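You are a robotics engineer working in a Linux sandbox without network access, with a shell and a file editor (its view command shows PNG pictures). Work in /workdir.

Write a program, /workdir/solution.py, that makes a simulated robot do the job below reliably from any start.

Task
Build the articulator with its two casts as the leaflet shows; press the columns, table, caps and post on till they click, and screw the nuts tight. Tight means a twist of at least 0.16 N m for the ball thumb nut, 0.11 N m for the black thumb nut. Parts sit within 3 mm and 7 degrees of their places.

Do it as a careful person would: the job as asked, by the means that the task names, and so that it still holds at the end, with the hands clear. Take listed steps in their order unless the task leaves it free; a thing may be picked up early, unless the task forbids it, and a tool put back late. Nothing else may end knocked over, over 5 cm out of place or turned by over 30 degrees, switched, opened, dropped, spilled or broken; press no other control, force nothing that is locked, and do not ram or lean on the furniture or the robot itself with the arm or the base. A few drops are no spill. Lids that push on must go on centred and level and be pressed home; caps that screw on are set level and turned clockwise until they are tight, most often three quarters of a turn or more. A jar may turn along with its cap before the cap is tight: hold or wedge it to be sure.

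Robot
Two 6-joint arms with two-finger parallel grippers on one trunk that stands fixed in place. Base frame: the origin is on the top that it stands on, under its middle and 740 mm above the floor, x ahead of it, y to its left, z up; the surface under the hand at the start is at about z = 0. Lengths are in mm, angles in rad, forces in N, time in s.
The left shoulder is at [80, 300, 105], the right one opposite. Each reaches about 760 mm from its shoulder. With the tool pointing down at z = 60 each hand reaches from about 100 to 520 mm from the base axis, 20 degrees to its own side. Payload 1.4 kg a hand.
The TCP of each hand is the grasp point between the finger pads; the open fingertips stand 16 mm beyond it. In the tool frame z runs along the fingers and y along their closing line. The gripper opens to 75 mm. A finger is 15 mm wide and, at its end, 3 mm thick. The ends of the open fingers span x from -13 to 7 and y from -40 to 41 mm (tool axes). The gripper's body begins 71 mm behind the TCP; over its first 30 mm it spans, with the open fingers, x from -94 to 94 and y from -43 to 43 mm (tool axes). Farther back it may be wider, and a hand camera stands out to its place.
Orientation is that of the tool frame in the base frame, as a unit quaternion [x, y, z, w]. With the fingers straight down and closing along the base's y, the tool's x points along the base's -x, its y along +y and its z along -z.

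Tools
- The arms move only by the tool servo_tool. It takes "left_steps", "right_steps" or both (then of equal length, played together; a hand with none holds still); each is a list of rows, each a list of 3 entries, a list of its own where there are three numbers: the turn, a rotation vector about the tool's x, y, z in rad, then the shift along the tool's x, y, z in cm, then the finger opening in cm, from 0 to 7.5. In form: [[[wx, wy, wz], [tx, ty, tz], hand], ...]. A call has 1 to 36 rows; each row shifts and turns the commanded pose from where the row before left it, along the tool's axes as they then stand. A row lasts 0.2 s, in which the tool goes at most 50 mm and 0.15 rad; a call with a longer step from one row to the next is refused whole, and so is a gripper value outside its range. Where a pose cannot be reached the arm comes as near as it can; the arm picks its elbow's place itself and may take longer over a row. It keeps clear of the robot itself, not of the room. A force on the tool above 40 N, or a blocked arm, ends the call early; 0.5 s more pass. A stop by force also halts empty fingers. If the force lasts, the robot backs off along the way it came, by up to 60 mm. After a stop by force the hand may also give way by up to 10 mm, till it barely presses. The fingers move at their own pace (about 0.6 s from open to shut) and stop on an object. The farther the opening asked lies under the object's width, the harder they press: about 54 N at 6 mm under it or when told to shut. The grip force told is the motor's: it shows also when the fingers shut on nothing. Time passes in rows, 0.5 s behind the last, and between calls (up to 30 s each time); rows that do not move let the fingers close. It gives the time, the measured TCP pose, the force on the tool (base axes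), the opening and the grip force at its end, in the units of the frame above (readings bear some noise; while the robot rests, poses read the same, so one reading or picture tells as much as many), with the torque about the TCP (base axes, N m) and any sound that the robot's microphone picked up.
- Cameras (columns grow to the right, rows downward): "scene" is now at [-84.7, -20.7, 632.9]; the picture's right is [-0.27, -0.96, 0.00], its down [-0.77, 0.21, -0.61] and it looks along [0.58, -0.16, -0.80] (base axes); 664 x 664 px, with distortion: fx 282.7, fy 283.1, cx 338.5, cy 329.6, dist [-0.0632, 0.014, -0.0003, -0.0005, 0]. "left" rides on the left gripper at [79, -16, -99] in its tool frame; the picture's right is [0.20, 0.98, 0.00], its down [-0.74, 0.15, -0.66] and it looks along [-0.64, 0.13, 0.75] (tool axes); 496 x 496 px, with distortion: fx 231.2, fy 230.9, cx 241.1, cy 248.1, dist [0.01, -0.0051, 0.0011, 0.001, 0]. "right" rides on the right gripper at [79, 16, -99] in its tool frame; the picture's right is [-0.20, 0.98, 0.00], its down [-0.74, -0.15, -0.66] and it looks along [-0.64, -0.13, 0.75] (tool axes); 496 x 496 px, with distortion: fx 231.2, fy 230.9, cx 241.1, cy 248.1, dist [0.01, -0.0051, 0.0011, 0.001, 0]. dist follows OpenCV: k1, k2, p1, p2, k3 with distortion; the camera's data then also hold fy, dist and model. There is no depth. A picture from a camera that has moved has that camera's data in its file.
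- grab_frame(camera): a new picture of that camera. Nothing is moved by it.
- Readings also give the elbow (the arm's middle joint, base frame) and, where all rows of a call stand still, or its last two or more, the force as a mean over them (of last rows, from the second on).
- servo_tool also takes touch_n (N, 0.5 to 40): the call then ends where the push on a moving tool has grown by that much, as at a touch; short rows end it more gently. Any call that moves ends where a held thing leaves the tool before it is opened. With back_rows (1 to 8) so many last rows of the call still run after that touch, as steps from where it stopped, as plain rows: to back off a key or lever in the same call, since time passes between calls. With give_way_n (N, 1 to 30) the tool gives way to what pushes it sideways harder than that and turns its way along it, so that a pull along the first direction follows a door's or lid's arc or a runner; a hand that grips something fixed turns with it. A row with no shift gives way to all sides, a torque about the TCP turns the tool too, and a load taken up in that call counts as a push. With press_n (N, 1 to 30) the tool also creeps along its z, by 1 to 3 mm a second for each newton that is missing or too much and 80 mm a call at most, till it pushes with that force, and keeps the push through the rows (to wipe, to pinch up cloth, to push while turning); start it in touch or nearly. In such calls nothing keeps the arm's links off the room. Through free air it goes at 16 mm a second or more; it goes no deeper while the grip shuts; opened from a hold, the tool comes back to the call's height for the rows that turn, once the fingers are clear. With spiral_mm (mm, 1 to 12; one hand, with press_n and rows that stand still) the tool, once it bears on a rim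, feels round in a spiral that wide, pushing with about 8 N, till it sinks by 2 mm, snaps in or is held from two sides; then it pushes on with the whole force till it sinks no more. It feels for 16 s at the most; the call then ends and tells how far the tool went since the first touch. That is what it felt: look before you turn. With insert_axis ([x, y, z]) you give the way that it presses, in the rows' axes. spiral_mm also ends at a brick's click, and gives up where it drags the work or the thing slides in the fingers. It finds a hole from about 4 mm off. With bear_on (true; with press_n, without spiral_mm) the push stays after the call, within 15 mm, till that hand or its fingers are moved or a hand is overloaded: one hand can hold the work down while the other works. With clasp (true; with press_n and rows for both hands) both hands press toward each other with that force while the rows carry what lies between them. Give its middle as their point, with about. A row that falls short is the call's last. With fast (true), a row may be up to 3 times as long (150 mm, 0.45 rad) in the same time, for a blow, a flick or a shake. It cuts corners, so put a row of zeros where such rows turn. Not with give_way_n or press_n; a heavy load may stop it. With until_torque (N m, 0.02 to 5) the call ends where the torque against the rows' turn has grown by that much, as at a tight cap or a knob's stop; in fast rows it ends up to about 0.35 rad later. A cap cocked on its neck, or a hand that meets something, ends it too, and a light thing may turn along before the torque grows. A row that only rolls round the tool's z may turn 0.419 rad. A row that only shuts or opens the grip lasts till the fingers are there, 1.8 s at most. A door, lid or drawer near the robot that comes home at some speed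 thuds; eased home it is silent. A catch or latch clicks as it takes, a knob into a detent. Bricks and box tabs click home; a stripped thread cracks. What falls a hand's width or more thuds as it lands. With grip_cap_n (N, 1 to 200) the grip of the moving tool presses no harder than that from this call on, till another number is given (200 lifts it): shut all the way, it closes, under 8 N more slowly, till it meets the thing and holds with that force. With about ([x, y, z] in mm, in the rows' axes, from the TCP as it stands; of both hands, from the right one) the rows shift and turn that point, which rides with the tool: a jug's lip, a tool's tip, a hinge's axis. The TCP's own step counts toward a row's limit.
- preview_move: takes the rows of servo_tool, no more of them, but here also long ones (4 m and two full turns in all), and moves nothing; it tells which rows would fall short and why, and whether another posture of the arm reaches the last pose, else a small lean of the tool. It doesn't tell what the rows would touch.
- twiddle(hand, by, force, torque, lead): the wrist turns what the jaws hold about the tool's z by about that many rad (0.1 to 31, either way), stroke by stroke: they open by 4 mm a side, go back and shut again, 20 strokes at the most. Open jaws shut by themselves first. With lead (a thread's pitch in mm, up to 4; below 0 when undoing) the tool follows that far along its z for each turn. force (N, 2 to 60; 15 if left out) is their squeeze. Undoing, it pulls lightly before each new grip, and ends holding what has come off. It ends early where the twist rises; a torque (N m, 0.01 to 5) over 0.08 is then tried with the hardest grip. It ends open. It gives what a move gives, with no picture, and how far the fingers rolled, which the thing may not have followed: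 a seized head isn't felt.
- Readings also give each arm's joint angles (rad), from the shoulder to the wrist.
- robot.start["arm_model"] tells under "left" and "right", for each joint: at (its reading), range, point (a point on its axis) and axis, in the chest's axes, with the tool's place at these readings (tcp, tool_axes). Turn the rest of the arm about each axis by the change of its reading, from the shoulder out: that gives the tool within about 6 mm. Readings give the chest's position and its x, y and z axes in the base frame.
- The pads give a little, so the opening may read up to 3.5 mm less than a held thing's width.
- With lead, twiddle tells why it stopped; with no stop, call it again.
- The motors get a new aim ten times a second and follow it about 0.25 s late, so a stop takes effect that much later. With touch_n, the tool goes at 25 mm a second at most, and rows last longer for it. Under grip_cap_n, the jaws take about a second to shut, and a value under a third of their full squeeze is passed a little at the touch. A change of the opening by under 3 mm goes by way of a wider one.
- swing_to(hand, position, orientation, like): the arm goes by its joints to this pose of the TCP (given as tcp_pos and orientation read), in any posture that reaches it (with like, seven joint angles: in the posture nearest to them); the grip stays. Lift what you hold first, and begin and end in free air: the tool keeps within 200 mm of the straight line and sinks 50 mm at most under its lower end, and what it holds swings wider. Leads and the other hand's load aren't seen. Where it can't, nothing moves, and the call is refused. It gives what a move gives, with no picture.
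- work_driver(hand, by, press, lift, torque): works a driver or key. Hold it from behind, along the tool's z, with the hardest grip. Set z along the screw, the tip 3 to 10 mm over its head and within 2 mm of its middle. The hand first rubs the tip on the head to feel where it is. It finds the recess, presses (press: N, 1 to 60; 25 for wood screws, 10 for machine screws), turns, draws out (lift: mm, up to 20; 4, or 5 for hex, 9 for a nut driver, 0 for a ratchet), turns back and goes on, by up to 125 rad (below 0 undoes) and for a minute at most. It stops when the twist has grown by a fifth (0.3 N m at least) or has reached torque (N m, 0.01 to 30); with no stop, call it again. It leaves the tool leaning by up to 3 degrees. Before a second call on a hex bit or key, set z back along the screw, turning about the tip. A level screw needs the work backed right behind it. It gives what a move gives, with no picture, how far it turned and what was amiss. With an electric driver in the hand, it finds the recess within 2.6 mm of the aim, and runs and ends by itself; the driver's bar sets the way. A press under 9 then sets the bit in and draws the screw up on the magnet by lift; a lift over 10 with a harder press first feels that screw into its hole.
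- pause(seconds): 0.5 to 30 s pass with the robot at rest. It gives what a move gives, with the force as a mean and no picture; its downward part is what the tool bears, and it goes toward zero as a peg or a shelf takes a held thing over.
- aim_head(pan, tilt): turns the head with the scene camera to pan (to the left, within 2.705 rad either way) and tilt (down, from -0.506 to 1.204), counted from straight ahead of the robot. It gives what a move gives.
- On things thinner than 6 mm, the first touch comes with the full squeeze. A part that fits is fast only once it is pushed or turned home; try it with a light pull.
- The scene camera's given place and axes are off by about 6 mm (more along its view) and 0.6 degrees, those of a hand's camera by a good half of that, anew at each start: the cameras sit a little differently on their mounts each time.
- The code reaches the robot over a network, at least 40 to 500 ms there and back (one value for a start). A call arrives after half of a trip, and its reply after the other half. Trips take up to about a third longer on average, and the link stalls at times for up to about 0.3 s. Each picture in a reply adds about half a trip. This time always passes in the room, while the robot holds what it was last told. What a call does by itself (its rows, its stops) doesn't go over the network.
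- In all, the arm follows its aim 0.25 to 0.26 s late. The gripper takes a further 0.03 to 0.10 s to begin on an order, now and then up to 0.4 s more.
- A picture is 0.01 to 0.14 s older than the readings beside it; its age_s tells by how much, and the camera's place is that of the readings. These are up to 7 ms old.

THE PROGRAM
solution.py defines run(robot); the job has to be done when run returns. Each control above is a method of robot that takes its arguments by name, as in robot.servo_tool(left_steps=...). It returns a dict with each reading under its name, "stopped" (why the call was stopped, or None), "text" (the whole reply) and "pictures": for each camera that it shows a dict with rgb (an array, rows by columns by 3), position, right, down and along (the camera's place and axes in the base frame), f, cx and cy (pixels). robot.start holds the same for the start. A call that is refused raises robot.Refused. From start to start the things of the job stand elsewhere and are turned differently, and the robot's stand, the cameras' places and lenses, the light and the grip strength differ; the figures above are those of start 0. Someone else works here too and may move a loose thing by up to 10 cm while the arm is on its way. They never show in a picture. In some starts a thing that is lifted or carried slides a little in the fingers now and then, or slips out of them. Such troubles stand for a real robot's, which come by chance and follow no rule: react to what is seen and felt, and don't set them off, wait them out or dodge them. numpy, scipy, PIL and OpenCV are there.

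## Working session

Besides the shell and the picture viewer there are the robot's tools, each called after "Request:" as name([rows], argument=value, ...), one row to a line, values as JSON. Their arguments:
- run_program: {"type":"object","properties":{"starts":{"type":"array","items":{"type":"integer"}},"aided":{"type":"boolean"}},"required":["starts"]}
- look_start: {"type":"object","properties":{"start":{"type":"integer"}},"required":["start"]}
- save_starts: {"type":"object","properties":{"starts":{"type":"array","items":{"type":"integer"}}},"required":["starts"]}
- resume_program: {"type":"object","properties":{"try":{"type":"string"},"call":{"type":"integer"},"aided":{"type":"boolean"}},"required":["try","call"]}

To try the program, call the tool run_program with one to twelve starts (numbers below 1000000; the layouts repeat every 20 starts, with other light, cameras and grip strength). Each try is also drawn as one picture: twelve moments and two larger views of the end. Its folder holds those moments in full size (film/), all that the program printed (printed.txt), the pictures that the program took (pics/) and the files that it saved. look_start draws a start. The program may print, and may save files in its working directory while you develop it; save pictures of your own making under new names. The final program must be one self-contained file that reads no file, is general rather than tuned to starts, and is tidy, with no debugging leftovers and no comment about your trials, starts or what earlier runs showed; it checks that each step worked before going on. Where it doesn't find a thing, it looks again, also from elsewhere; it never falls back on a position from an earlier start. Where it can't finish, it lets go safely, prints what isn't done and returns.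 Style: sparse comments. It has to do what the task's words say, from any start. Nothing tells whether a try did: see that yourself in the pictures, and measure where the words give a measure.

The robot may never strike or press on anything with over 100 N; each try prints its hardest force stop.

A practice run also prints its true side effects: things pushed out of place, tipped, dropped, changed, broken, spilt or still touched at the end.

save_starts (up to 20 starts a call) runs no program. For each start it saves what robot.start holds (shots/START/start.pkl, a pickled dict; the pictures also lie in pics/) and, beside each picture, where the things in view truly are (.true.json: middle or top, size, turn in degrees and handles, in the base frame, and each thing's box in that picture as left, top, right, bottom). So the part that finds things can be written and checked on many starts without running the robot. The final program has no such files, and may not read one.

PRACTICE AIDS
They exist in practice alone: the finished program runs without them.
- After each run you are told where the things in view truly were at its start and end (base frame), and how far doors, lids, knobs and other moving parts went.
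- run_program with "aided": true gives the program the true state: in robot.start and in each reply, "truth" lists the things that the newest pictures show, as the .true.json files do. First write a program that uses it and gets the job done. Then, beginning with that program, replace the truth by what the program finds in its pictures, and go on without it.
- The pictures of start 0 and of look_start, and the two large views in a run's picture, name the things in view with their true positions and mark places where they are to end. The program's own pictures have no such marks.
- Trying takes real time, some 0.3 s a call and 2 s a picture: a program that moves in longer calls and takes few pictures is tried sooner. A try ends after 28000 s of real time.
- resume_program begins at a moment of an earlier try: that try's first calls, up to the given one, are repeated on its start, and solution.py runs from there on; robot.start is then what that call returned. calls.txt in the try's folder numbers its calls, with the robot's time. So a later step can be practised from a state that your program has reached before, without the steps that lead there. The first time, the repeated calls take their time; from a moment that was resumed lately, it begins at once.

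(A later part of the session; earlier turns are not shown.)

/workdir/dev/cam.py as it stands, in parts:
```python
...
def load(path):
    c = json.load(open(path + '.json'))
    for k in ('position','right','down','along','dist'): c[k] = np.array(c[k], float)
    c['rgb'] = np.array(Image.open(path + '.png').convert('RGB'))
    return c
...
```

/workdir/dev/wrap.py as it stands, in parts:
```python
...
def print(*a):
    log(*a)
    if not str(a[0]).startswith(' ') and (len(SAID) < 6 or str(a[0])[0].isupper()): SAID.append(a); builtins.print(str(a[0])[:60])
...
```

```bash
cd /workdir && cat src/d_parts.py src/f_view.py
```

```text
# ---------------------------------------------------------------- the kit and the hands

PLATE = mirrored([(27.4, 22), (17.95, 31.9), (-7.95, 27.9), (-23.35, 14.95), (-27.35, 0)])
ARCH = mirrored([(21.8, 24.5), (-7.5, 13.7), (-12, 10.4), (-14.8, 6.2), (-16, 2)])
SIDES = (1, -1)


def ridge(shape, half_width, z0, z1, colour, rims):
    """Adds a band that follows the dental arch."""
    way = unit(np.diff(ARCH, axis=0))
    normal = np.c_[way[:, 1], -way[:, 0]]
    mitre = (normal[1:] + normal[:-1]) / (1 + (normal[1:] * normal[:-1]).sum(1))[:, None]
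    out = np.r_[normal[:1], mitre, normal[-1:]] * half_width
    line = {(side, z): np.c_[ARCH + side * out, np.full(len(ARCH), z)] for side in SIDES for z in (z0, z1)}
    for i in range(len(way)):
        shape.hull(np.concatenate([points[i:i + 2] for points in line.values()]), colour)
    for (side, z), points in line.items() if rims else ():
        shape.edges(points[:-1], points[1:], side * np.c_[normal, np.zeros(len(way))], UP * np.sign(z - (z0 + z1) / 2), True)
    return shape


def base_shape():
    shape = Shape().prism(rounded(-21.3, 21.3, -74.8, 74.8, 8.6), 0, 17.4, 'white')
    shape.prism(mirrored([(-21.3, 45.7), (-79.7, 35.9), (-135.1, 20)]), 0, 17.4, 'white')
    for side, colour in zip(SIDES, ('red', 'blue')):
        shape.rod(14.5, 17, 17.5, colour, 0, 55 * side, rims=()).hole(14.5, [17.5], 0, 55 * side)
        shape.peg(4, 17.4, 31, 0, 55 * side)
    return shape.peg(3.6, 17.4, 25, -42).peg(2.6, 17.4, 25, -76).peg(3, 17.4, 26, -118)


def column_shape(colour):
    return Shape().rod(9.35, 0, 66.7, colour).peg(3, 66.7, 86)


def bar_shape():
    shape = Shape().prism(rounded(-10.9, 10.9, -67.9, 67.9, 6), 0, 10, 'steel')
    for y in (-55, -28, 28, 55):
        shape.hole(3.6, [10], 0, y)
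    return shape


def ball_nut_shape():
    ball = [(5 * np.cos(a), 27.5 + 5 * np.sin(a)) for a in np.linspace(-1, 1.45, 9)]
    shape = Shape().rod(11.65, 0, 12.7, 'brass').lathe([(5.4, 12.7), (2.9, 16)], 'steel', rims=(0,))
    return shape.rod(2.8, 16, 23.3, 'steel', rims=()).lathe(ball, 'steel', rims=())


def green_shape():
    shape = Shape().prism(PLATE, 0, 8.7, 'green').hole(4.2, [0, 8.7], 18).hole(3.2, [0, 8.7], -16)
    return shape.peg(3.1, 8.7, 15.8, 8, 16, 'green').peg(3.1, 8.7, 15.8, 8, -16, 'green')


def lower_shape():
    shape = Shape().prism(PLATE, 0, 14.4, 'white').prism(PLATE, 14.4, 27.2, 'sand', rims=(1,))
    return ridge(shape.hole(3.5, [0], 8, 16).hole(3.5, [0], 8, -16), 4.5, 27.2, 40, 'sand', False)


def upper_shape():
    shape = Shape().prism(PLATE, 12.7, 25.1, 'sky').prism(PLATE, 25.1, 39.6, 'white', rims=(1,))
    shape.peg(3.1, 39.6, 47, 8, 16, 'white').peg(3.1, 39.6, 47, 8, -16, 'white')
    return ridge(shape, 4.5, 0, 12.7, 'sky', False)


def orange_shape():
    shape = Shape().prism(PLATE, 0, 8.7, 'orange').hole(3.5, [0, 8.7], 8, 16).hole(3.5, [0, 8.7], 8, -16)
    return shape.peg(3, 8.7, 16.7, 19).peg(2.5, 8.7, 27, -5.6, nose=1)


def frame_shape():
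    shape = Shape().prism(mirrored([(13, 67.9), (-13, 67.9)]), 0, 10, 'steel')
    shape.prism(mirrored([(-13, 22), (-129.9, 11.9)]), 0, 10, 'steel')
    shape.rows = [rows[(abs(rows[:, 0] + 13) > .01) | (abs(rows[:, 1]) > 21.99)] for rows in shape.rows]
    for side in SIDES:
        shape.prism(rounded(-12.5, 12.5, 55 * side - 12.5, 55 * side + 12.5, 1.5), 10, 16.5, 'black')
        shape.peg(3, 16.5, 24.5, 0, 55 * side).hole(3.1, [0, 10], 0, 28 * side)
    return shape.peg(3, 10, 18).hole(4, [0, 10], -41).hole(4, [0, 10], -66).hole(4.6, [0, 10], -118)


def pin_shape(tip, shaft, length, head, colour):
    profile = [(6.15, length), (6.85, length + .7), (6.85, length + head - .7), (6.15, length + head)]
    return Shape().lathe(profile, colour, rims=(3,)).lathe([(tip[0], 0), (shaft, tip[1]), (shaft, length)], 'steel', rims=())


def knob_shape(radius, height, colour, chamfer=.05):
    return Shape().lathe([(radius, 0), (radius, height - chamfer), (radius - chamfer, height)], colour, rims=(0, 2)).hole(3.3, [0])


# A grip is its middle (x, y), the heights that the pads may cover, the closing direction (None: any) and the width.
Grip = namedtuple('Grip', 'x y low high way width')
# A part sits at seat on another, meets it depth mm earlier, and looks the same in so many turns (0: round).
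Part = namedtuple('Part', 'shape on seat depth joint turns grips')


def round_part(shape, on, seat, depth, joint, low, high, width):
    return Part(shape.done(), on, seat, depth, joint, 0, [Grip(0, 0, low, high, None, width)])


def plate_part(shape, on, seat, depth, low, high):
    return Part(shape.done(), on, seat, depth, 'rest', 1, [
        Grip(2, 3.7, low, high, .84, 61.2), Grip(2, -3.7, low, high, -.84, 61.2),
        Grip(0, 0, low, high, 0, 55), Grip(16.5, 0, low, high, np.pi / 2, 63.8)])


PARTS = {
    'red column': round_part(column_shape('red'), 'base', (0, 55, 18.3), 13, 'click', 40, 66, 18.8),
    'blue column': round_part(column_shape('blue'), 'base', (0, -55, 18.3), 13, 'click', 40, 66, 18.8),
    'cross bar': Part(bar_shape().done(), 'base', (0, 0, 85.8), 18.3, 'rest', 2, [Grip(0, 0, 1.8, 10, 0, 22)]),
    'left ball nut': round_part(ball_nut_shape(), 'red column', (0, 0, 77.7), 8.3, 'screw', 4, 12.5, 23.3),
    'right ball nut': round_part(ball_nut_shape(), 'blue column', (0, 0, 77.7), 8.3, 'screw', 4, 12.5, 23.3),
    'green plate': plate_part(green_shape(), 'base', (-60, 0, 18), 7.5, 1.8, 8.7),
    'incisal table': round_part(knob_shape(15.9, 11.8, 'black', 1), 'base', (-118, 0, 18), 8.5, 'click', 3.5, 11, 32),
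    'lower cast': plate_part(lower_shape(), 'green plate', (0, 0, 8.8), 7.2, 17, 27),
    'wax bite': Part(ridge(Shape(), 7.85, 0, 11, 'pink', True).done(), 'lower cast', (-1.5, 0, 36), 4, 'rest', 1,
                     [Grip(8, 19.4 * side, 2, 11, 1.924 * side, 15.8) for side in SIDES]),
    'upper cast': plate_part(upper_shape(), 'lower cast', (0, 0, 43), 4, 22, 39),
    'orange plate': plate_part(orange_shape(), 'upper cast', (0, 0, 39.7), 7.4, 1.8, 8.7),
    'upper frame': Part(frame_shape().done(), 'base', (0, 0, 118), 18, 'rest', 1, [Grip(-36, 0, 2, 10, np.pi / 2, 41)]),
    'black nut': round_part(knob_shape(14.6, 13.7, 'black', .75), 'orange plate', (-5.8, 0, 18.7), 8.3, 'screw', 4, 13, 29.3),
    'post': round_part(knob_shape(7.47, 32.9, 'white'), 'upper frame', (0, 0, 10), 8, 'click', 14, 32, 15),
    'left teal cap': round_part(knob_shape(11.05, 11.9, 'teal', .65), 'upper frame', (0, 55, 16.5), 8, 'click', 3.5, 11, 22.3),
    'right teal cap': round_part(knob_shape(11.05, 11.9, 'teal', .65), 'upper frame', (0, -55, 16.5), 8, 'click', 3.5, 11, 22.3),
    'incisal pin': round_part(pin_shape((1.5, 6), 3.8, 104, 18, 'steel').peg(2.9, 122, 130), 'upper frame', (-118, 0, -88.4), 98.4, 'pin', 105, 122, 13.8),
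    'left lock pin': round_part(pin_shape((1.2, 3), 2.4, 41, 16, 'yellow'), 'upper frame', (0, 28, -31), 41, 'pin', 44, 57, 13.8),
    'right lock pin': round_part(pin_shape((1.2, 3), 2.4, 41, 16, 'yellow'), 'upper frame', (0, -28, -31), 41, 'pin', 44, 57, 13.8),
    'red cap': round_part(knob_shape(8.87, 11.9, 'red'), 'incisal pin', (0, 0, 122), 8, 'click', 3.5, 11, 17.8),
}
BOARD = Shape(5).prism(rounded(-149.6, 149.6, -349.6, 349.6, 12), -8, 0, 'board').done()
SHAPES = {'board': BOARD, 'base': base_shape().done(), 'rack': Shape().prism(rounded(-12, 12, -55, 55, 3.3), 0, 34, 'wood').done(),
          **{name: part.shape for name, part in PARTS.items()}}
TURNS = {'board': 2, 'base': 1, 'rack': 2, **{name: part.turns for name, part in PARTS.items()}}
PINS = [name for name, part in PARTS.items() if part.joint == 'pin']
PLAIN = ['incisal table', 'black nut', 'post', 'left teal cap', 'right teal cap', 'red cap']
RACK_HOLES = (-40, 0, 40)
THREAD = 6.6
TIGHT = {'left ball nut': .16, 'right ball nut': .16, 'black nut': .11}
COVERS = {'left ball nut': 'cross bar', 'lower cast': 'green plate', 'wax bite': 'lower cast', 'upper cast': 'wax bite',
          'orange plate': 'upper cast', 'upper frame': 'orange plate', 'black nut': 'upper frame', 'red cap': 'incisal pin'}


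@lru_cache(None)
def rests(name):
    """The poses in which a thing can lie on level ground, upright first."""
    ups, found = SHAPES[name].footings, [] if name in PINS else [UP]
    if TURNS[name] == 0:
        ups = np.c_[np.hypot(ups[:, 0], ups[:, 1]), 0 * ups[:, 0], ups[:, 2]]
    for up in ups[np.argsort(-ups[:, 2])]:
        if all(up @ other < .99 for other in found) and (up[2] > -.9 or name != 'cross bar'):
            found.append(up)
    return [SHAPES[name].lying(toward(up, UP)) for up in found]


FINGER = ((16.3, -4.7, 2.6), (2.9, -17, 4.9), (-11.6, -27, 7.4), (-49.4, -54, 23.3), (-60, -64, 26))


@lru_cache(None)
def hand_shape(hand, gap):
    """The gripper with its camera in the tool frame; the edges are the fingers' outlines."""
    shape, eye = Shape(), np.array([79., -16. if hand == 'left' else 16., -99.])
    for side in SIDES:
        slices = [box(back, 6.2, side * gap / 2, side * (gap / 2 + thick), z, z) for z, back, thick in FINGER]
        for near, far, pad in zip(slices, slices[1:], (0, 1.5, 2.5, 4)):
            shape.hull(np.r_[near, far], pad=pad)
        outline = np.array([(-26, 0, -10.1), (-17, 0, 2.9), (-4.7, 0, 16.3), (5, 0, 16.3), (6, 2.6, 16.3),
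                            (6.35, 7.4, -11.65), (6.2, 23.3, -49.4)]) * (1, side, 1) + (0, side * gap / 2, 0)
        i = np.array([0, 1, 3, 4, 5])
        shape.edges(outline[i], outline[i + 1], unit(eye), unit(eye), True)
    shape.hull(box(-88, 7, -gap / 2 - 26, gap / 2 + 26, -72, -59), pad=4).hull(box(-94, 8, -43, 43, -101, -59), pad=4)
    shape.hull(box(-80, -6, -37, 37, -215, -101), pad=8)
    shape.hull(np.r_[box(-17, 17, -18, 18, -22, 14) + eye, box(-6, -6, -12, 12, -150, -110)], pad=8)
    return shape.done()


# ---------------------------------------------------------------- fitting pictures

Edges = namedtuple('Edges', 'pixel normal length move outward')
Match = namedtuple('Match', 'edge length tint share')


def weighted(matches):
    matches = list(matches)
    return sum(m.edge * m.length for m in matches) / max(sum(m.length for m in matches), 1)


def matched(match):
    return match is not None and match.edge > (.62 if match.tint > .3 else .8)


def telling(match):
    """Whether enough of a thing should show to say that it is not there."""
    return match is not None and match.share > .45 and match.length > 45


class View:
    """Fits the things to one picture and so corrects the world."""

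    def __init__(self, world, camera, data):
        self.world, self.picture, self.hand = world, Picture(data), camera if camera in HANDS else None
        self.camera, self.matches = camera + ' camera' if self.hand else camera, {}
        if self.hand:
            world.follow(camera, self.picture.told @ inv(world.mounts[camera]), world.q[camera])
        elif not world.known(camera):
            world.put(camera, None, self.picture.told, (4, 4, 4, .006, .006, .006))
        self.arms = [(world.limbs(hand), np.eye(4), 5) for hand in HANDS if hand != camera]
        self.balance()

    def balance(self):
        """Sets the picture's colours right by the board."""
        if self.world.known('board'):
            points = carry(self.world.at('board'), BOARD.skin[0][BOARD.skin[1][:, 2] > .9][::4])
            points = points[self.clear(points)]
            if len(points) > 12:
                self.picture.balance(BOARD_COLOUR / np.median(self.picture.sample(self.pixels(points)), axis=0))

    def pixels(self, points):
        return self.picture.project(carry(inv(self.world.at(self.camera)), points))

    def clear(self, points, without=None):
        """Which of the points the camera sees."""
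        world, C = self.world, self.world.at(self.camera)
        local = carry(inv(C), points)
        seen = (local[:, 2] > 50) & (np.hypot(local[:, 0], local[:, 1]) < 1.75 * local[:, 2])
        seen &= self.picture.inside(self.picture.project(local))
        blockers = [(world.shape(n), world.at(n), -.25) for n in world.things() if n not in ('board', without)]
        blockers += [(world.shape(h), world.at(h), 1.2 if h == self.hand else 8) for h in HANDS if h != without]
        for shape, T, margin in blockers + self.arms:
            i, back = np.flatnonzero(seen), inv(T)
            if len(i):
                seen[i] = ~shape.hides(carry(back, C[:3, 3]), carry(back, points[i]), margin)
        return seen

    def visible(self, names):
        """For each thing the edge samples and skin samples that should show, and their share of all."""
        world, eye, samples, points = self.world, self.world.at(self.camera)[:3, 3], [], [np.empty((0, 3))]
        for name in names:
            T, shape = world.at(name), world.shape(name)
            near = carry(inv(T), eye)
            skin = np.flatnonzero((unit(near - shape.skin[0]) * shape.skin[1]).sum(1) > .35)
            samples += [shape.showing(near), skin[:0] if name in HANDS + ('board',) else skin[::len(skin) // 120 + 1]]
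            points += [carry(T, shape.point[samples[-2]]), carry(T, shape.skin[0][samples[-1]])]
        seen = self.clear(np.concatenate(points), self.hand if self.hand in names else None)
        seen = np.split(seen, np.cumsum([len(i) for i in samples]))
        return {name: (samples[2 * k][seen[2 * k]], samples[2 * k + 1][seen[2 * k + 1]], seen[2 * k].mean())
                for k, name in enumerate(names) if seen[2 * k].sum() >= 12}

    def motion(self, T, local):
        """Pixels of a thing's points, and how they move with a step of its pose T (camera axes)."""
        points = carry(T, local)
        pixel = self.picture.project(points)
        slope = (self.picture.project(points[:, None] + .1 * np.eye(3)) - pixel[:, None]).transpose(0, 2, 1) * 10
        return pixel, np.concatenate([slope, cross((points - T[:3, 3])[:, None], slope)], 2)

    def edges(self, shape, T, index):
        pixel, move = self.motion(T, shape.point[index])
        along, outward = (np.einsum('nij,nj->ni', move[:, :, :3], v @ T[:3, :3].T)
                          for v in (shape.step[index], unit(shape.n1[index] + shape.n2[index])))
        normal = unit(along[:, ::-1] * (1, -1))
        return Edges(pixel, normal, np.minimum(np.linalg.norm(along, axis=1), 4), move, (outward * normal).sum(1))

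    def search(self, shown, cover, chance):
        """A beam search along the directions in which the things' place in the picture is least sure.
        Returns the step of the states and what stays of their covariance, or None where they are sure."""
        world, lines, skins = self.world, [], []
        values, vectors = np.linalg.eigh(cover)
        root = vectors * np.sqrt(np.maximum(values, 0))
        for name, (index, skin, _) in shown.items():
            (T, J), shape = world.relative(name, self.camera), world.shape(name)
            edges, (spots, shift) = self.edges(shape, T, index), self.motion(T, shape.skin[0][skin])
            lines.append((edges.pixel, edges.normal, edges.length, edges.move @ (J @ root)))
            skins.append((spots, shape.skin[2][skin], shift @ (J @ root)))
        lines, skins = ([np.concatenate(c) for c in zip(*rows)] for rows in (lines, skins))
        pixel, normal, length, move = (c[np.random.default_rng(0).permutation(len(c))[:300]] for c in lines)
        spots, colours, shift = (c[np.random.default_rng(0).permutation(len(c))[:120]] for c in skins)
        across = np.einsum('ni,nik->nk', normal, move) * np.sqrt(length / length.sum())[:, None]
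        sizes, ways = (part[:7] for part in np.linalg.svd(across, full_matrices=False)[1:])
        if sizes[0] < .9:
            return None
        move, shift = ((m @ ways.T).reshape(-1, len(ways)).T.astype(np.float32) for m in (move, shift))
        best, width = np.zeros((1, len(ways))), np.full(len(ways), 1.1)
        for blur, keep in ((6, 200), (6, 200), (3, 150), (3, 100), (1.5, 40), (1.5, 10), (1.5, 1)):
            if sizes[0] > 1.2 * blur or blur < 2:
                count = int(np.clip(np.prod(np.maximum(3 * sizes / blur, 1)) * 6, 300, 3500))
                trials = np.r_[best, best[chance.integers(len(best), size=count)] + chance.normal(size=(count, len(ways))) * width]
                score = self.picture.edge_score(pixel + (trials @ move).reshape(len(trials), -1, 2), normal, length / length.mean(), blur)
                score += .4 * self.picture.tint_score(spots + (trials @ shift).reshape(len(trials), -1, 2), colours)
                best = trials[np.argsort(.003 * (trials ** 2).sum(1) - score)[:keep]]
                width = np.minimum(.45 * blur / np.maximum(sizes, 1e-6), .5)
        left = np.minimum((.1 * sizes[0] + .5) / np.maximum(sizes, 1e-6), 1)
        taken = root @ (ways * np.sqrt(1 - left ** 2)[:, None]).T
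        return root @ (best[0] @ ways), cover - taken @ taken.T

    def measure(self, name, shown, reach):
        """What a thing's edges tell of its pose in the camera's frame: information and pull."""
        (T, J), shape, (index, skin, share) = self.world.relative(name, self.camera), self.world.shape(name), shown
        edges = self.edges(shape, T, index)
        offset, strength, contrast = self.picture.find_edges(edges.pixel, edges.normal, reach)
        offset = offset + .2 * np.tanh(2 * contrast)
        A = np.c_[np.einsum('ni,nij->nj', edges.normal, edges.move), np.tanh(2 * contrast), edges.outward]
        weight = edges.length * 1.2 * strength ** 2 / (strength ** 2 + 100) / (1 + (offset / (reach / 3.5)) ** 2) ** 2
        H, pull = A.T @ (A * weight[:, None]), A.T @ (weight * offset)
        biases = H[:6, 6:] @ np.linalg.inv(H[6:, 6:] + np.diag([1 / .15 ** 2, 1 / .12 ** 2]))
        H, pull = H[:6, :6] - biases @ H[6:, :6], pull[:6] - biases @ pull[6:]
        grain = .25 * norm(carry(T, shape.middle)) / self.picture.focal[0]
        flaws = np.linalg.inv(np.eye(6) + H * np.square(np.r_[[grain] * 3, [.001 + .5 * grain / shape.radius] * 3]))
        length = edges.length.sum() + 1e-6
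        tint = self.picture.tint_score(self.picture.project(carry(T, shape.skin[0][skin])), shape.skin[2][skin])
        match = Match(edges.length @ ((abs(offset) < 1) & (strength > 3)) / length, length, tint if len(skin) else 1., share)
        return J, flaws @ H, flaws @ pull, match

    def fit(self, names, boldness=1.5, seed=0):
        """Updates the world with these things' edges, and returns how well each matched."""
        world, total, chance = self.world, np.zeros(self.world.size), np.random.default_rng(seed)
        rough, shown = world.cover * boldness, self.visible(names)
        for _ in range(2):
            found = self.search(shown, rough, chance) if shown else None
            if found is None:
                break
            step, rough = found
            world.apply(step)
            total += step
            shown = self.visible(names)
        if not shown:
            return {}
        for reach in (3.5, 3, 2.3, 2):
            found = {name: self.measure(name, samples, reach) for name, samples in shown.items()}
            J = np.concatenate([f[0] for f in found.values()])
            HJ = np.concatenate([f[1] @ f[0] for f in found.values()])
            pull = np.concatenate([f[2] for f in found.values()])
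            reachable = world.cover @ J.T
            gain = np.linalg.solve((np.eye(len(J)) + HJ @ reachable).T, reachable.T).T
            step = gain @ (pull + HJ @ total) - total
            world.apply(step)
            total += step
        cover = world.cover - gain @ HJ @ world.cover
        world.cover = (cover + cover.T) / 2
        return {name: f[3] for name, f in found.items()}

    def quality(self, matches):
        """How well the picture matched, leaving out one loose thing that may have been moved."""
        roots = {name: self.world.root(name) for name in matches}
        rests = [[m for name, m in matches.items() if roots[name] != root] for root in set(roots.values()) - {'board'}]
        return max([weighted(matches.values())] + [weighted(rest) - .08 for rest in rests if sum(m.length for m in rest) > 400])

    def best_fit(self, names, good=.78, least=.6, tries=(1.5, 3, 8)):
        """Fits more boldly till the match is good. A poor match leaves the world as it was."""
        before, best = self.world.save(), None
        for seed, boldness in enumerate(tries):
            self.world.restore(before)
            matches = self.fit(names, boldness, seed)
            if best is None or self.quality(matches) > best[0] + .02:
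                best = self.quality(matches), matches, self.world.save()
            if best[0] >= good or not matches:
                break
        self.world.restore(best[2] if best[0] >= least else before)
        return best[1]

    def face(self, name):
        """Takes a plain knob to be the other way up if the end that shows says so: only its foot has a hole."""
        shape, eye = SHAPES[name], self.world.relative(self.camera, name)[0][:3, 3]
        top, ring = eye[2] > shape.middle[2], circle(1, n=8)
        points = carry(self.world.at(name), np.c_[np.r_[1.3 * ring, 5.4 * ring], np.full(16, top * shape.high[2])])
        if name in PLAIN and abs(unit(eye - shape.middle)[2]) > .45 and self.clear(points, name).all():
            hole, rim = self.picture.sample(self.pixels(points)).reshape(2, 8, 3).sum(2)
            if (hole.mean() < .8 * np.median(rim)) == top:
                self.world.flip(name)

    def find_board(self):
        """Finds the place where a rectangle of the board's size covers most of its colour."""
        cell, best = 6, (0, None)
        grid = np.stack(np.meshgrid(np.arange(40, 660, cell), np.arange(-620, 620, cell), -BOARD.low[2], indexing='ij'), -1)[:, :, 0]
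        points = grid.reshape(-1, 3)
        evidence = (self.picture.tint('board')[self.picture.cells(self.pixels(points))] - .25) * self.clear(points)
        offsets = np.stack(np.meshgrid(*[np.arange(-64, 65) * cell] * 2, 0, indexing='ij'), -1)[:, :, 0]
        for yaw in np.arange(-np.pi / 2, np.pi / 2, .025):
            inside = (abs(carry(flat(yaw=-yaw), offsets))[..., :2] < BOARD.high[:2]).all(-1).astype(float)
            score = cv2.filter2D(evidence.reshape(grid.shape[:2]), -1, inside, borderType=cv2.BORDER_CONSTANT) / inside.sum()
            if score.max() > best[0]:
                best = score.max(), flat(*points[score.argmax()], yaw)
        if best[0] > .08:
            self.world.put('board', None, best[1], spread(50, .5, .002, .2))
            self.world.expect('board', self.camera, self.world.relative('board', self.camera)[0], (3, 3, 3, .01, .01, .01))
            self.balance()
        return best[0] > .08
```

```bash
cd /workdir && cat dev/lib.py dev/m7.py dev/wrap.py dev/build.py dev/lg.sh; cat /tmp/c3.py; ls runs | tail -20; python3 - <<'E'
import pickle,glob
import numpy as np
s=pickle.load(open(sorted(glob.glob('shots/0/start.pkl'))[0],'rb'))
for h in ('left','right'):
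    m=s['arm_model'][h]
    for k in m: print(h,k,m[k])
E
```

```text
import os;os.environ['OMP_NUM_THREADS']=os.environ['OPENBLAS_NUM_THREADS']='1'
import sys,glob,pickle,time,os,json
from PIL import Image,ImageDraw
for _f in sorted(glob.glob('/workdir/src/[a-z]_*.py')): exec(compile(open(_f).read(),_f,'exec'))
np.set_printoptions(precision=2,suppress=True,linewidth=170)
def tile(ims,cols,out='/workdir/pics/a.png'):
    w=max(i.width for i in ims);h=max(i.height for i in ims)
    W=Image.new('RGB',(w*cols,h*((len(ims)+cols-1)//cols)))
    for k,i in enumerate(ims): W.paste(i,(k%cols*w,k//cols*h))
    W.save(out)
def overlay(view,S=2,names=None,gamma=.75,text=''):
    w=view.world;im=cv2.resize((255*(view.picture.rgb/255.)**gamma).astype(np.uint8),None,fx=S,fy=S,interpolation=cv2.INTER_CUBIC)
    for group in ([w.things()]+([[view.hand]] if view.hand else []) if names is None else [names] if names else []):
        for n,(i,_,_) in view.visible(group).items():
            if len(i):
                e=view.edges(w.shape(n),w.relative(n,view.camera)[0],i)
                for p in (e.pixel+.5)*S-.5: cv2.circle(im,(int(round(p[0])),int(round(p[1]))),0,(0,255,255),-1)
    im=Image.fromarray(im);im=im.rotate(180) if view.hand else im
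    if text: ImageDraw.Draw(im).text((5,im.height-14),text,fill=(255,255,0))
    return im
TRUE={'base':(310,-85),'red column':(420,155),'blue column':(420,220),'cross bar':(230,55),'left ball nut':(360,155),'right ball nut':(360,220),'incisal table':(300,155),'black nut':(405,-50),
 'left teal cap':(240,160),'right teal cap':(240,220),'red cap':(405,-110),'post':(300,220),'green plate':(225,-200),'lower cast':(230,-297),'upper cast':(230,-394),'wax bite':(327,60),'orange plate':(320,-240),'upper frame':(430,-360),
 'left lock pin':(415,-170),'right lock pin':(415,-210),'incisal pin':(415,-250),'rack':(415,-210)}
def loadlog(run):
    L=pickle.load(open(f'/workdir/runs/{run}/log.pkl','rb'));return L['log'] if isinstance(L,dict) else L
def loadstart(s): return pickle.load(open(f'/workdir/shots/{s}/start.pkl','rb'))
def trueworld(st,sig=.3):
    w=World(st,SHAPES);w.put('board',None,flat(305,-85,8),spread(.3,.05,.0003,.001))
    for n,(x,y) in TRUE.items():
        w.put(n,None,flat(x,y,8),spread(sig,.05,.04 if 'pin' in n else .001,.003));w.attach(n,'board')
    return w
def calls(run):
    f=open(f'/workdir/runs/{run}/calls.pkl','rb');out=[]
    while True:
        try: out.append(pickle.load(f))
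        except EOFError: return out
def make(cls,d):
    o=cls.__new__(cls);vars(o).update(d);return o
def snapworld(run,n):
    w,arms,eyes,rest,k=pickle.load(open(f'/workdir/runs/{run}/snap/{n:04d}.pkl','rb'))
    w['nodes']={n:make(Node,dict(d,shape=SHAPES.get(n))) for n,d in w['nodes'].items()};st=pickle.load(open(f'/workdir/runs/{run}/calls.pkl','rb'));w['chains']={h:Chain(st['arm_model'][h],np.array(st['chest position'])) for h in HANDS} if 'arm_model' in st else {n:make(Chain,d) for n,d in w['chains'].items()};w['located']={}
    return make(World,w)
def scatter(x,y,c=None,title='',W=310,H=260):
    im=Image.new('RGB',(W,H),'white');d=ImageDraw.Draw(im);x=np.asarray(x);y=np.asarray(y)
    x0,x1,y0,y1=min(x.min(),0),max(x.max(),0),min(y.min(),0),max(y.max(),0)
    X=lambda v:12+(v-x0)/(x1-x0+1e-9)*(W-24);Y=lambda v:H-22-(v-y0)/(y1-y0+1e-9)*(H-44)
    d.line([X(0),0,X(0),H],fill='grey');d.line([0,Y(0),W,Y(0)],fill='grey');d.rectangle([0,0,W-1,H-1],outline='black')
    for k in range(len(x)):
        v=0 if c is None else float(np.clip(c[k],-1,1));d.ellipse([X(x[k])-2.5,Y(y[k])-2.5,X(x[k])+2.5,Y(y[k])+2.5],fill=(int(255*max(v,0)),int(160*(1-abs(v))),int(255*max(-v,0))))
    d.text((4,2),f'{title} y {y0:.2f}..{y1:.2f}',fill='black');d.text((4,H-12),f'x {x0:.2f}..{x1:.2f}',fill='black');return im
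TRIES, LIMIT = 8, 2200
class Enough(BaseException): pass
_run, _add2 = run, Job.add
def add(self, name):
    if self.arms.robot.t > LIMIT: raise Enough
    return _add2(self, name)
Job.add = add
def run(robot):
    robot = Spy(robot)
    try: _run(robot)
    except Enough: builtins.print('time limit')
    except Exception as e:
        log(traceback.format_exc()); builtins.print(repr(e))
    builtins.print('t', round(robot.t), 'calls', robot.n, 'cpu', round(time.process_time()))


# ================================================================ DEV ONLY
import pickle, os, time, sys, traceback, builtins, glob
from PIL import Image, ImageDraw
np.set_printoptions(precision=2, suppress=True, linewidth=200)
LOG = open('log.txt', 'w', buffering=1)
def log(*a): builtins.print(*a, file=LOG)
SAID = []
def print(*a):
    log(*a)
    if not str(a[0]).startswith(' ') and (len(SAID) < 6 or str(a[0])[0].isupper()): SAID.append(a); builtins.print(str(a[0])[:60])
def short(k):
    out = {}
    for a, v in k.items():
        if a.endswith('_steps'):
            out[a[0]] = f"{len(v)}rows {np.round(10 * np.sum([r[1] for r in v], 0), 1)} {np.round(np.sum([r[0] for r in v], 0), 2)} g{10 * v[-1][2]:.0f}"
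        else: out[a] = np.round(v, 2).tolist() if isinstance(v, (list, float)) else v
    return ' '.join(f'{a}={v}' for a, v in out.items())
class Spy:
    def __init__(s, robot):
        s.r, s.start, s.Refused, s.n, s.f = robot, robot.start, robot.Refused, 0, open('calls.pkl', 'wb')
        pickle.dump(robot.start, s.f); s.t = 0
    def __getattr__(s, name):
        def call(**k):
            s.n += 1
            try: r = getattr(s.r, name)(**k)
            except s.Refused as e:
                log(s.n, name, short(k), 'REFUSED', e); pickle.dump((name, k, None), s.f); raise
            pickle.dump((name, k, dict(r)), s.f); s.f.flush()
            if name != 'grab_frame':
                s.t = r['time']
                h = k.get('hand') or ('left' if 'left_steps' in k else 'right')
                extra = [l[:60] for l in r['text'].split('\n') if l.strip() and not l.startswith(('left_', 'right_', 'chest', 'head', 'time')) and 'joints allow' not in l]
                log(s.n, f"t{r['time']:.0f}", '' if name == 'servo_tool' else name, short(k), '->', r[h + '_tcp_pos'], 'F', r[h + '_force'], 'M', r[h + '_moment'], 'gap', r[h + '_finger_gap'], r[h + '_gripper_force'], *extra)
            return r
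        return call
def overlay(view, S=2, gamma=.75, text=''):
    w = view.world; im = cv2.resize((255 * (view.picture.rgb / 255.) ** gamma).astype(np.uint8), None, fx=S, fy=S, interpolation=cv2.INTER_CUBIC)
    for n, (i, _, _) in (view.visible(w.things()) if w.things() else {}).items():
        e = view.edges(w.shape(n), w.relative(n, view.camera)[0], i)
        for p in (e.pixel + .5) * S - .5: cv2.circle(im, (int(round(p[0])), int(round(p[1]))), 0, (0, 255, 255), -1)
    im = Image.fromarray(im); im = im.rotate(180) if view.hand else im
    ImageDraw.Draw(im).text((5, im.height - 14), text, fill=(255, 255, 0))
    return im
_look = Eyes.look
def look(self, camera, *a, **k):
    t = time.process_time(); v = _look(self, camera, *a, **k); n = self.robot.n
    focus = [x for x in [*(a[0] if a else ()), self.arms.load.get(camera)] if x]
    log(n, 'LOOK', camera, f'{time.process_time() - t:.1f}s all {weighted(v.matches.values()):.2f}', {x: np.round(m, 2).tolist() for x, m in v.matches.items() if x in focus or not matched(m)})
    os.makedirs('ov', exist_ok=True); overlay(v, text=f'{n} {camera} {focus}').save(f'ov/{n:04d}.jpg', quality=88)
    return v
Eyes.look = look
TRUE = {'base': (310, -85), 'red column': (420, 155), 'blue column': (420, 220), 'cross bar': (230, 55), 'left ball nut': (360, 155), 'right ball nut': (360, 220), 'incisal table': (300, 155), 'black nut': (405, -50),
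 'left teal cap': (240, 160), 'right teal cap': (240, 220), 'red cap': (405, -110), 'post': (300, 220), 'green plate': (225, -200), 'lower cast': (230, -297), 'upper cast': (230, -394), 'wax bite': (327, 60), 'orange plate': (320, -240), 'upper frame': (430, -360),
 'left lock pin': (415, -170), 'right lock pin': (415, -210), 'incisal pin': (415, -250), 'rack': (415, -210)}
def prior(w):
    w.put('board', None, flat(305, -85, 8), spread(.3, .05, .0003, .001))
    for n, (x, y) in TRUE.items():
        w.put(n, None, flat(x, y, 8), spread(.5, .05, .04 if 'pin' in n else .001, .005)); w.attach(n, 'board')
def snapshot(job):
    shapes = {n: x.shape for n, x in job.world.nodes.items()}
    for x in job.world.nodes.values(): x.shape = None
    def plain(o): return {k: v for k, v in vars(o).items() if k not in ('robot', 'world', 'arms', 'eyes')}
    w = dict(vars(job.world)); w['nodes'] = {n: vars(x) for n, x in w['nodes'].items()}; w['chains'] = {n: vars(x) for n, x in w['chains'].items()}
    os.makedirs('snap', exist_ok=True)
    pickle.dump((w, plain(job.arms), plain(job.eyes), plain(job), job.arms.robot.n), open(f'snap/{job.arms.robot.n:04d}.pkl', 'wb'))
    for n, x in job.world.nodes.items(): x.shape = shapes[n]
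    log('SNAP', job.arms.robot.n)
def revive(robot, path):
    w, arms, eyes, rest, robot.n = pickle.load(open(path, 'rb'))
    def make(cls, d):
        o = cls.__new__(cls); vars(o).update(d); return o
    w['nodes'] = {n: make(Node, dict(d, shape=SHAPES.get(n))) for n, d in w['nodes'].items()}; w['chains'] = {n: make(Chain, d) for n, d in w['chains'].items()}; w['located'] = {}
    world = make(World, w); A = Arms(robot, world); vars(A).update(arms); E = Eyes(robot, world, A); vars(E).update(eyes)
    return make(Job, dict(rest, world=world, arms=A, eyes=E))
START = int(os.getcwd().rsplit('start', 1)[1]) if 'start' in os.getcwd() else -1
_add = Job.add
def add(self, name):
    log('ADD', name); snapshot(self)
    return _add(self, name)
Job.add = add
_plan = plan_move
def plan_move(world, name, *a):
    t = time.process_time(); p = _plan(world, name, *a)
    log(f'  plan {time.process_time() - t:.1f}s', p and f"{p.hand} c{p.cost:.2f} grip{PARTS[name].grips.index(p.grip)} pitch {np.degrees(slant(p.grasp)):.0f} slant {np.degrees(slant(p.pose)):.0f} yaw {np.degrees(wrap(yaw_of(p.pose)+np.pi)):.0f}")
    return p
_find = Eyes.find
def find(self, view, names, *a):
    t = time.process_time(); was = self.missing(); _find(self, view, names, *a); w = self.world
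    if was:
        log(f'  FIND {time.process_time() - t:.1f}s', {n: (np.round(w.relative(n, 'board')[0][:2, 3] + (305, -85)).astype(int).tolist(), round(np.degrees(tilt_of(w.at(n)))), np.round(view.matches.get(n, 0), 2).tolist()) for n in was if n not in self.missing()}, 'still', self.missing())
        overlay(view, text='find').save(f'ov/{self.robot.n:04d}f.jpg', quality=88)
Eyes.find = find
def state(job, n):
    w = job.world; B = w.relative('base', 'board')[0]
    print('  nut', w.nodes[n].local[:3, 3], 'base', B[:2, 3], np.degrees(yaw_of(B)).round(2))
import sys,glob
s=''.join(open(f).read() for f in sorted(glob.glob('/workdir/src/[a-z]_*.py')))
if len(sys.argv)>1: s+=open('/workdir/dev/wrap.py').read()+'\n'+open(sys.argv[1]).read()
open('/workdir/solution.py','w').write(s);compile(s,'solution.py','exec');print(len(s.split('\n')),'lines')
#!/bin/bash
# usage: lg.sh run [from-pattern] [to-pattern]
f=/workdir/runs/$1/log.txt
if [ -n "$2" ]; then sed -n "/^$2/,/^${3:-ZZZZ}/p" $f; else cat $f; fi | sed -E 's/  +/ /g; s/\[ /[/g; s/ \]/]/g; s/, /,/g; s/\[-?0\.0? -?0\.0? -?0\.0?\]/0/g' | cut -c1-${W:-260}
exec(open('/workdir/dev/lib.py').read())
C=calls('019_start54'); w=World(C[0],SHAPES)
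for i in range(283,297):
    n,k,r=C[i]
    if n!='servo_tool': continue
    w.sense(r); T,j=w.tool('right',w.q['right'])
    print(i,'q',w.q['right'],'tcp',T[:3,3].round(),'z',T[:3,2],'x',T[:3,0]); print('    joints',j[1:].round().tolist())
    print('    ',[l[:330] for l in r['text'].split('\n') if l.strip() and not l.startswith(('left_','right_','chest','head','time'))])
print(w.chains['right'].range)
018_start40
018_start41
018_start42
018_start43
018_start44
018_start45
018_start46
018_start47
019_start48
019_start49
019_start50
019_start51
019_start52
019_start53
019_start54
019_start55
019_start56
019_start57
019_start58
019_start59
left at [0.00367, 0.42795, 0.0, 1.36851, 1.33849, 1.56451, 0.0075]
left range [[-2.58309, 3.01942], [-1.53589, 2.05949], [0.0, 0.0], [0.03491, 3.05433], [-1.53589, 1.53589], [0.03491, 3.10669], [-2.05949, 2.05949]]
left point [[60.0, 300.0, -40.9], [80.0, 299.9, 0.0], [80.0, 299.9, 0.0], [189.6, 299.5, 240.2], [441.8, 298.6, 243.9], [481.8, 298.5, 170.1], [442.5, 298.4, 134.6]]
left axis [[0.0, 0.0, -1.0], [0.0036, 1.0, 0.0], [0.0, 0.0, 0.0], [0.0036, 1.0, 0.0], [0.0036, 1.0, 0.0], [1.0, -0.0036, 0.0065], [-0.0065, 0.0063, 1.0]]
left slides [False, False, False, False, False, False, False]
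left tcp [399.4, 297.4, 3.3]
left tool_axes [[-1.0, -0.0039, -0.0065], [-0.0038, 1.0, -0.0063], [0.0065, -0.0063, -1.0]]
right at [0.21188, 0.42813, 0.0, 1.27863, 1.431, 1.56608, 0.20577]
right range [[-2.58309, 3.01942], [-1.53589, 2.05949], [0.0, 0.0], [0.03491, 3.05433], [-1.53589, 1.53589], [0.03491, 3.10669], [-2.05949, 2.05949]]
right point [[60.0, -300.0, -40.9], [79.5, -295.8, 0.0], [79.5, -295.8, 0.0], [186.7, -272.7, 240.2], [432.0, -220.0, 266.5], [470.9, -211.7, 192.6], [432.3, -219.8, 157.2]]
right axis [[0.0, 0.0, 1.0], [-0.2102, 0.9777, 0.0], [0.0, 0.0, 0.0], [-0.2102, 0.9777, 0.0], [-0.2102, 0.9777, 0.0], [-0.9776, -0.2102, -0.0039], [0.0029, 0.0054, -1.0]]
right slides [False, False, False, False, False, False, False]
right tcp [388.7, -219.3, 26.1]
right tool_axes [[-1.0, -0.0061, -0.0029], [-0.0061, 1.0, 0.0054], [0.0029, 0.0054, -1.0]]
```

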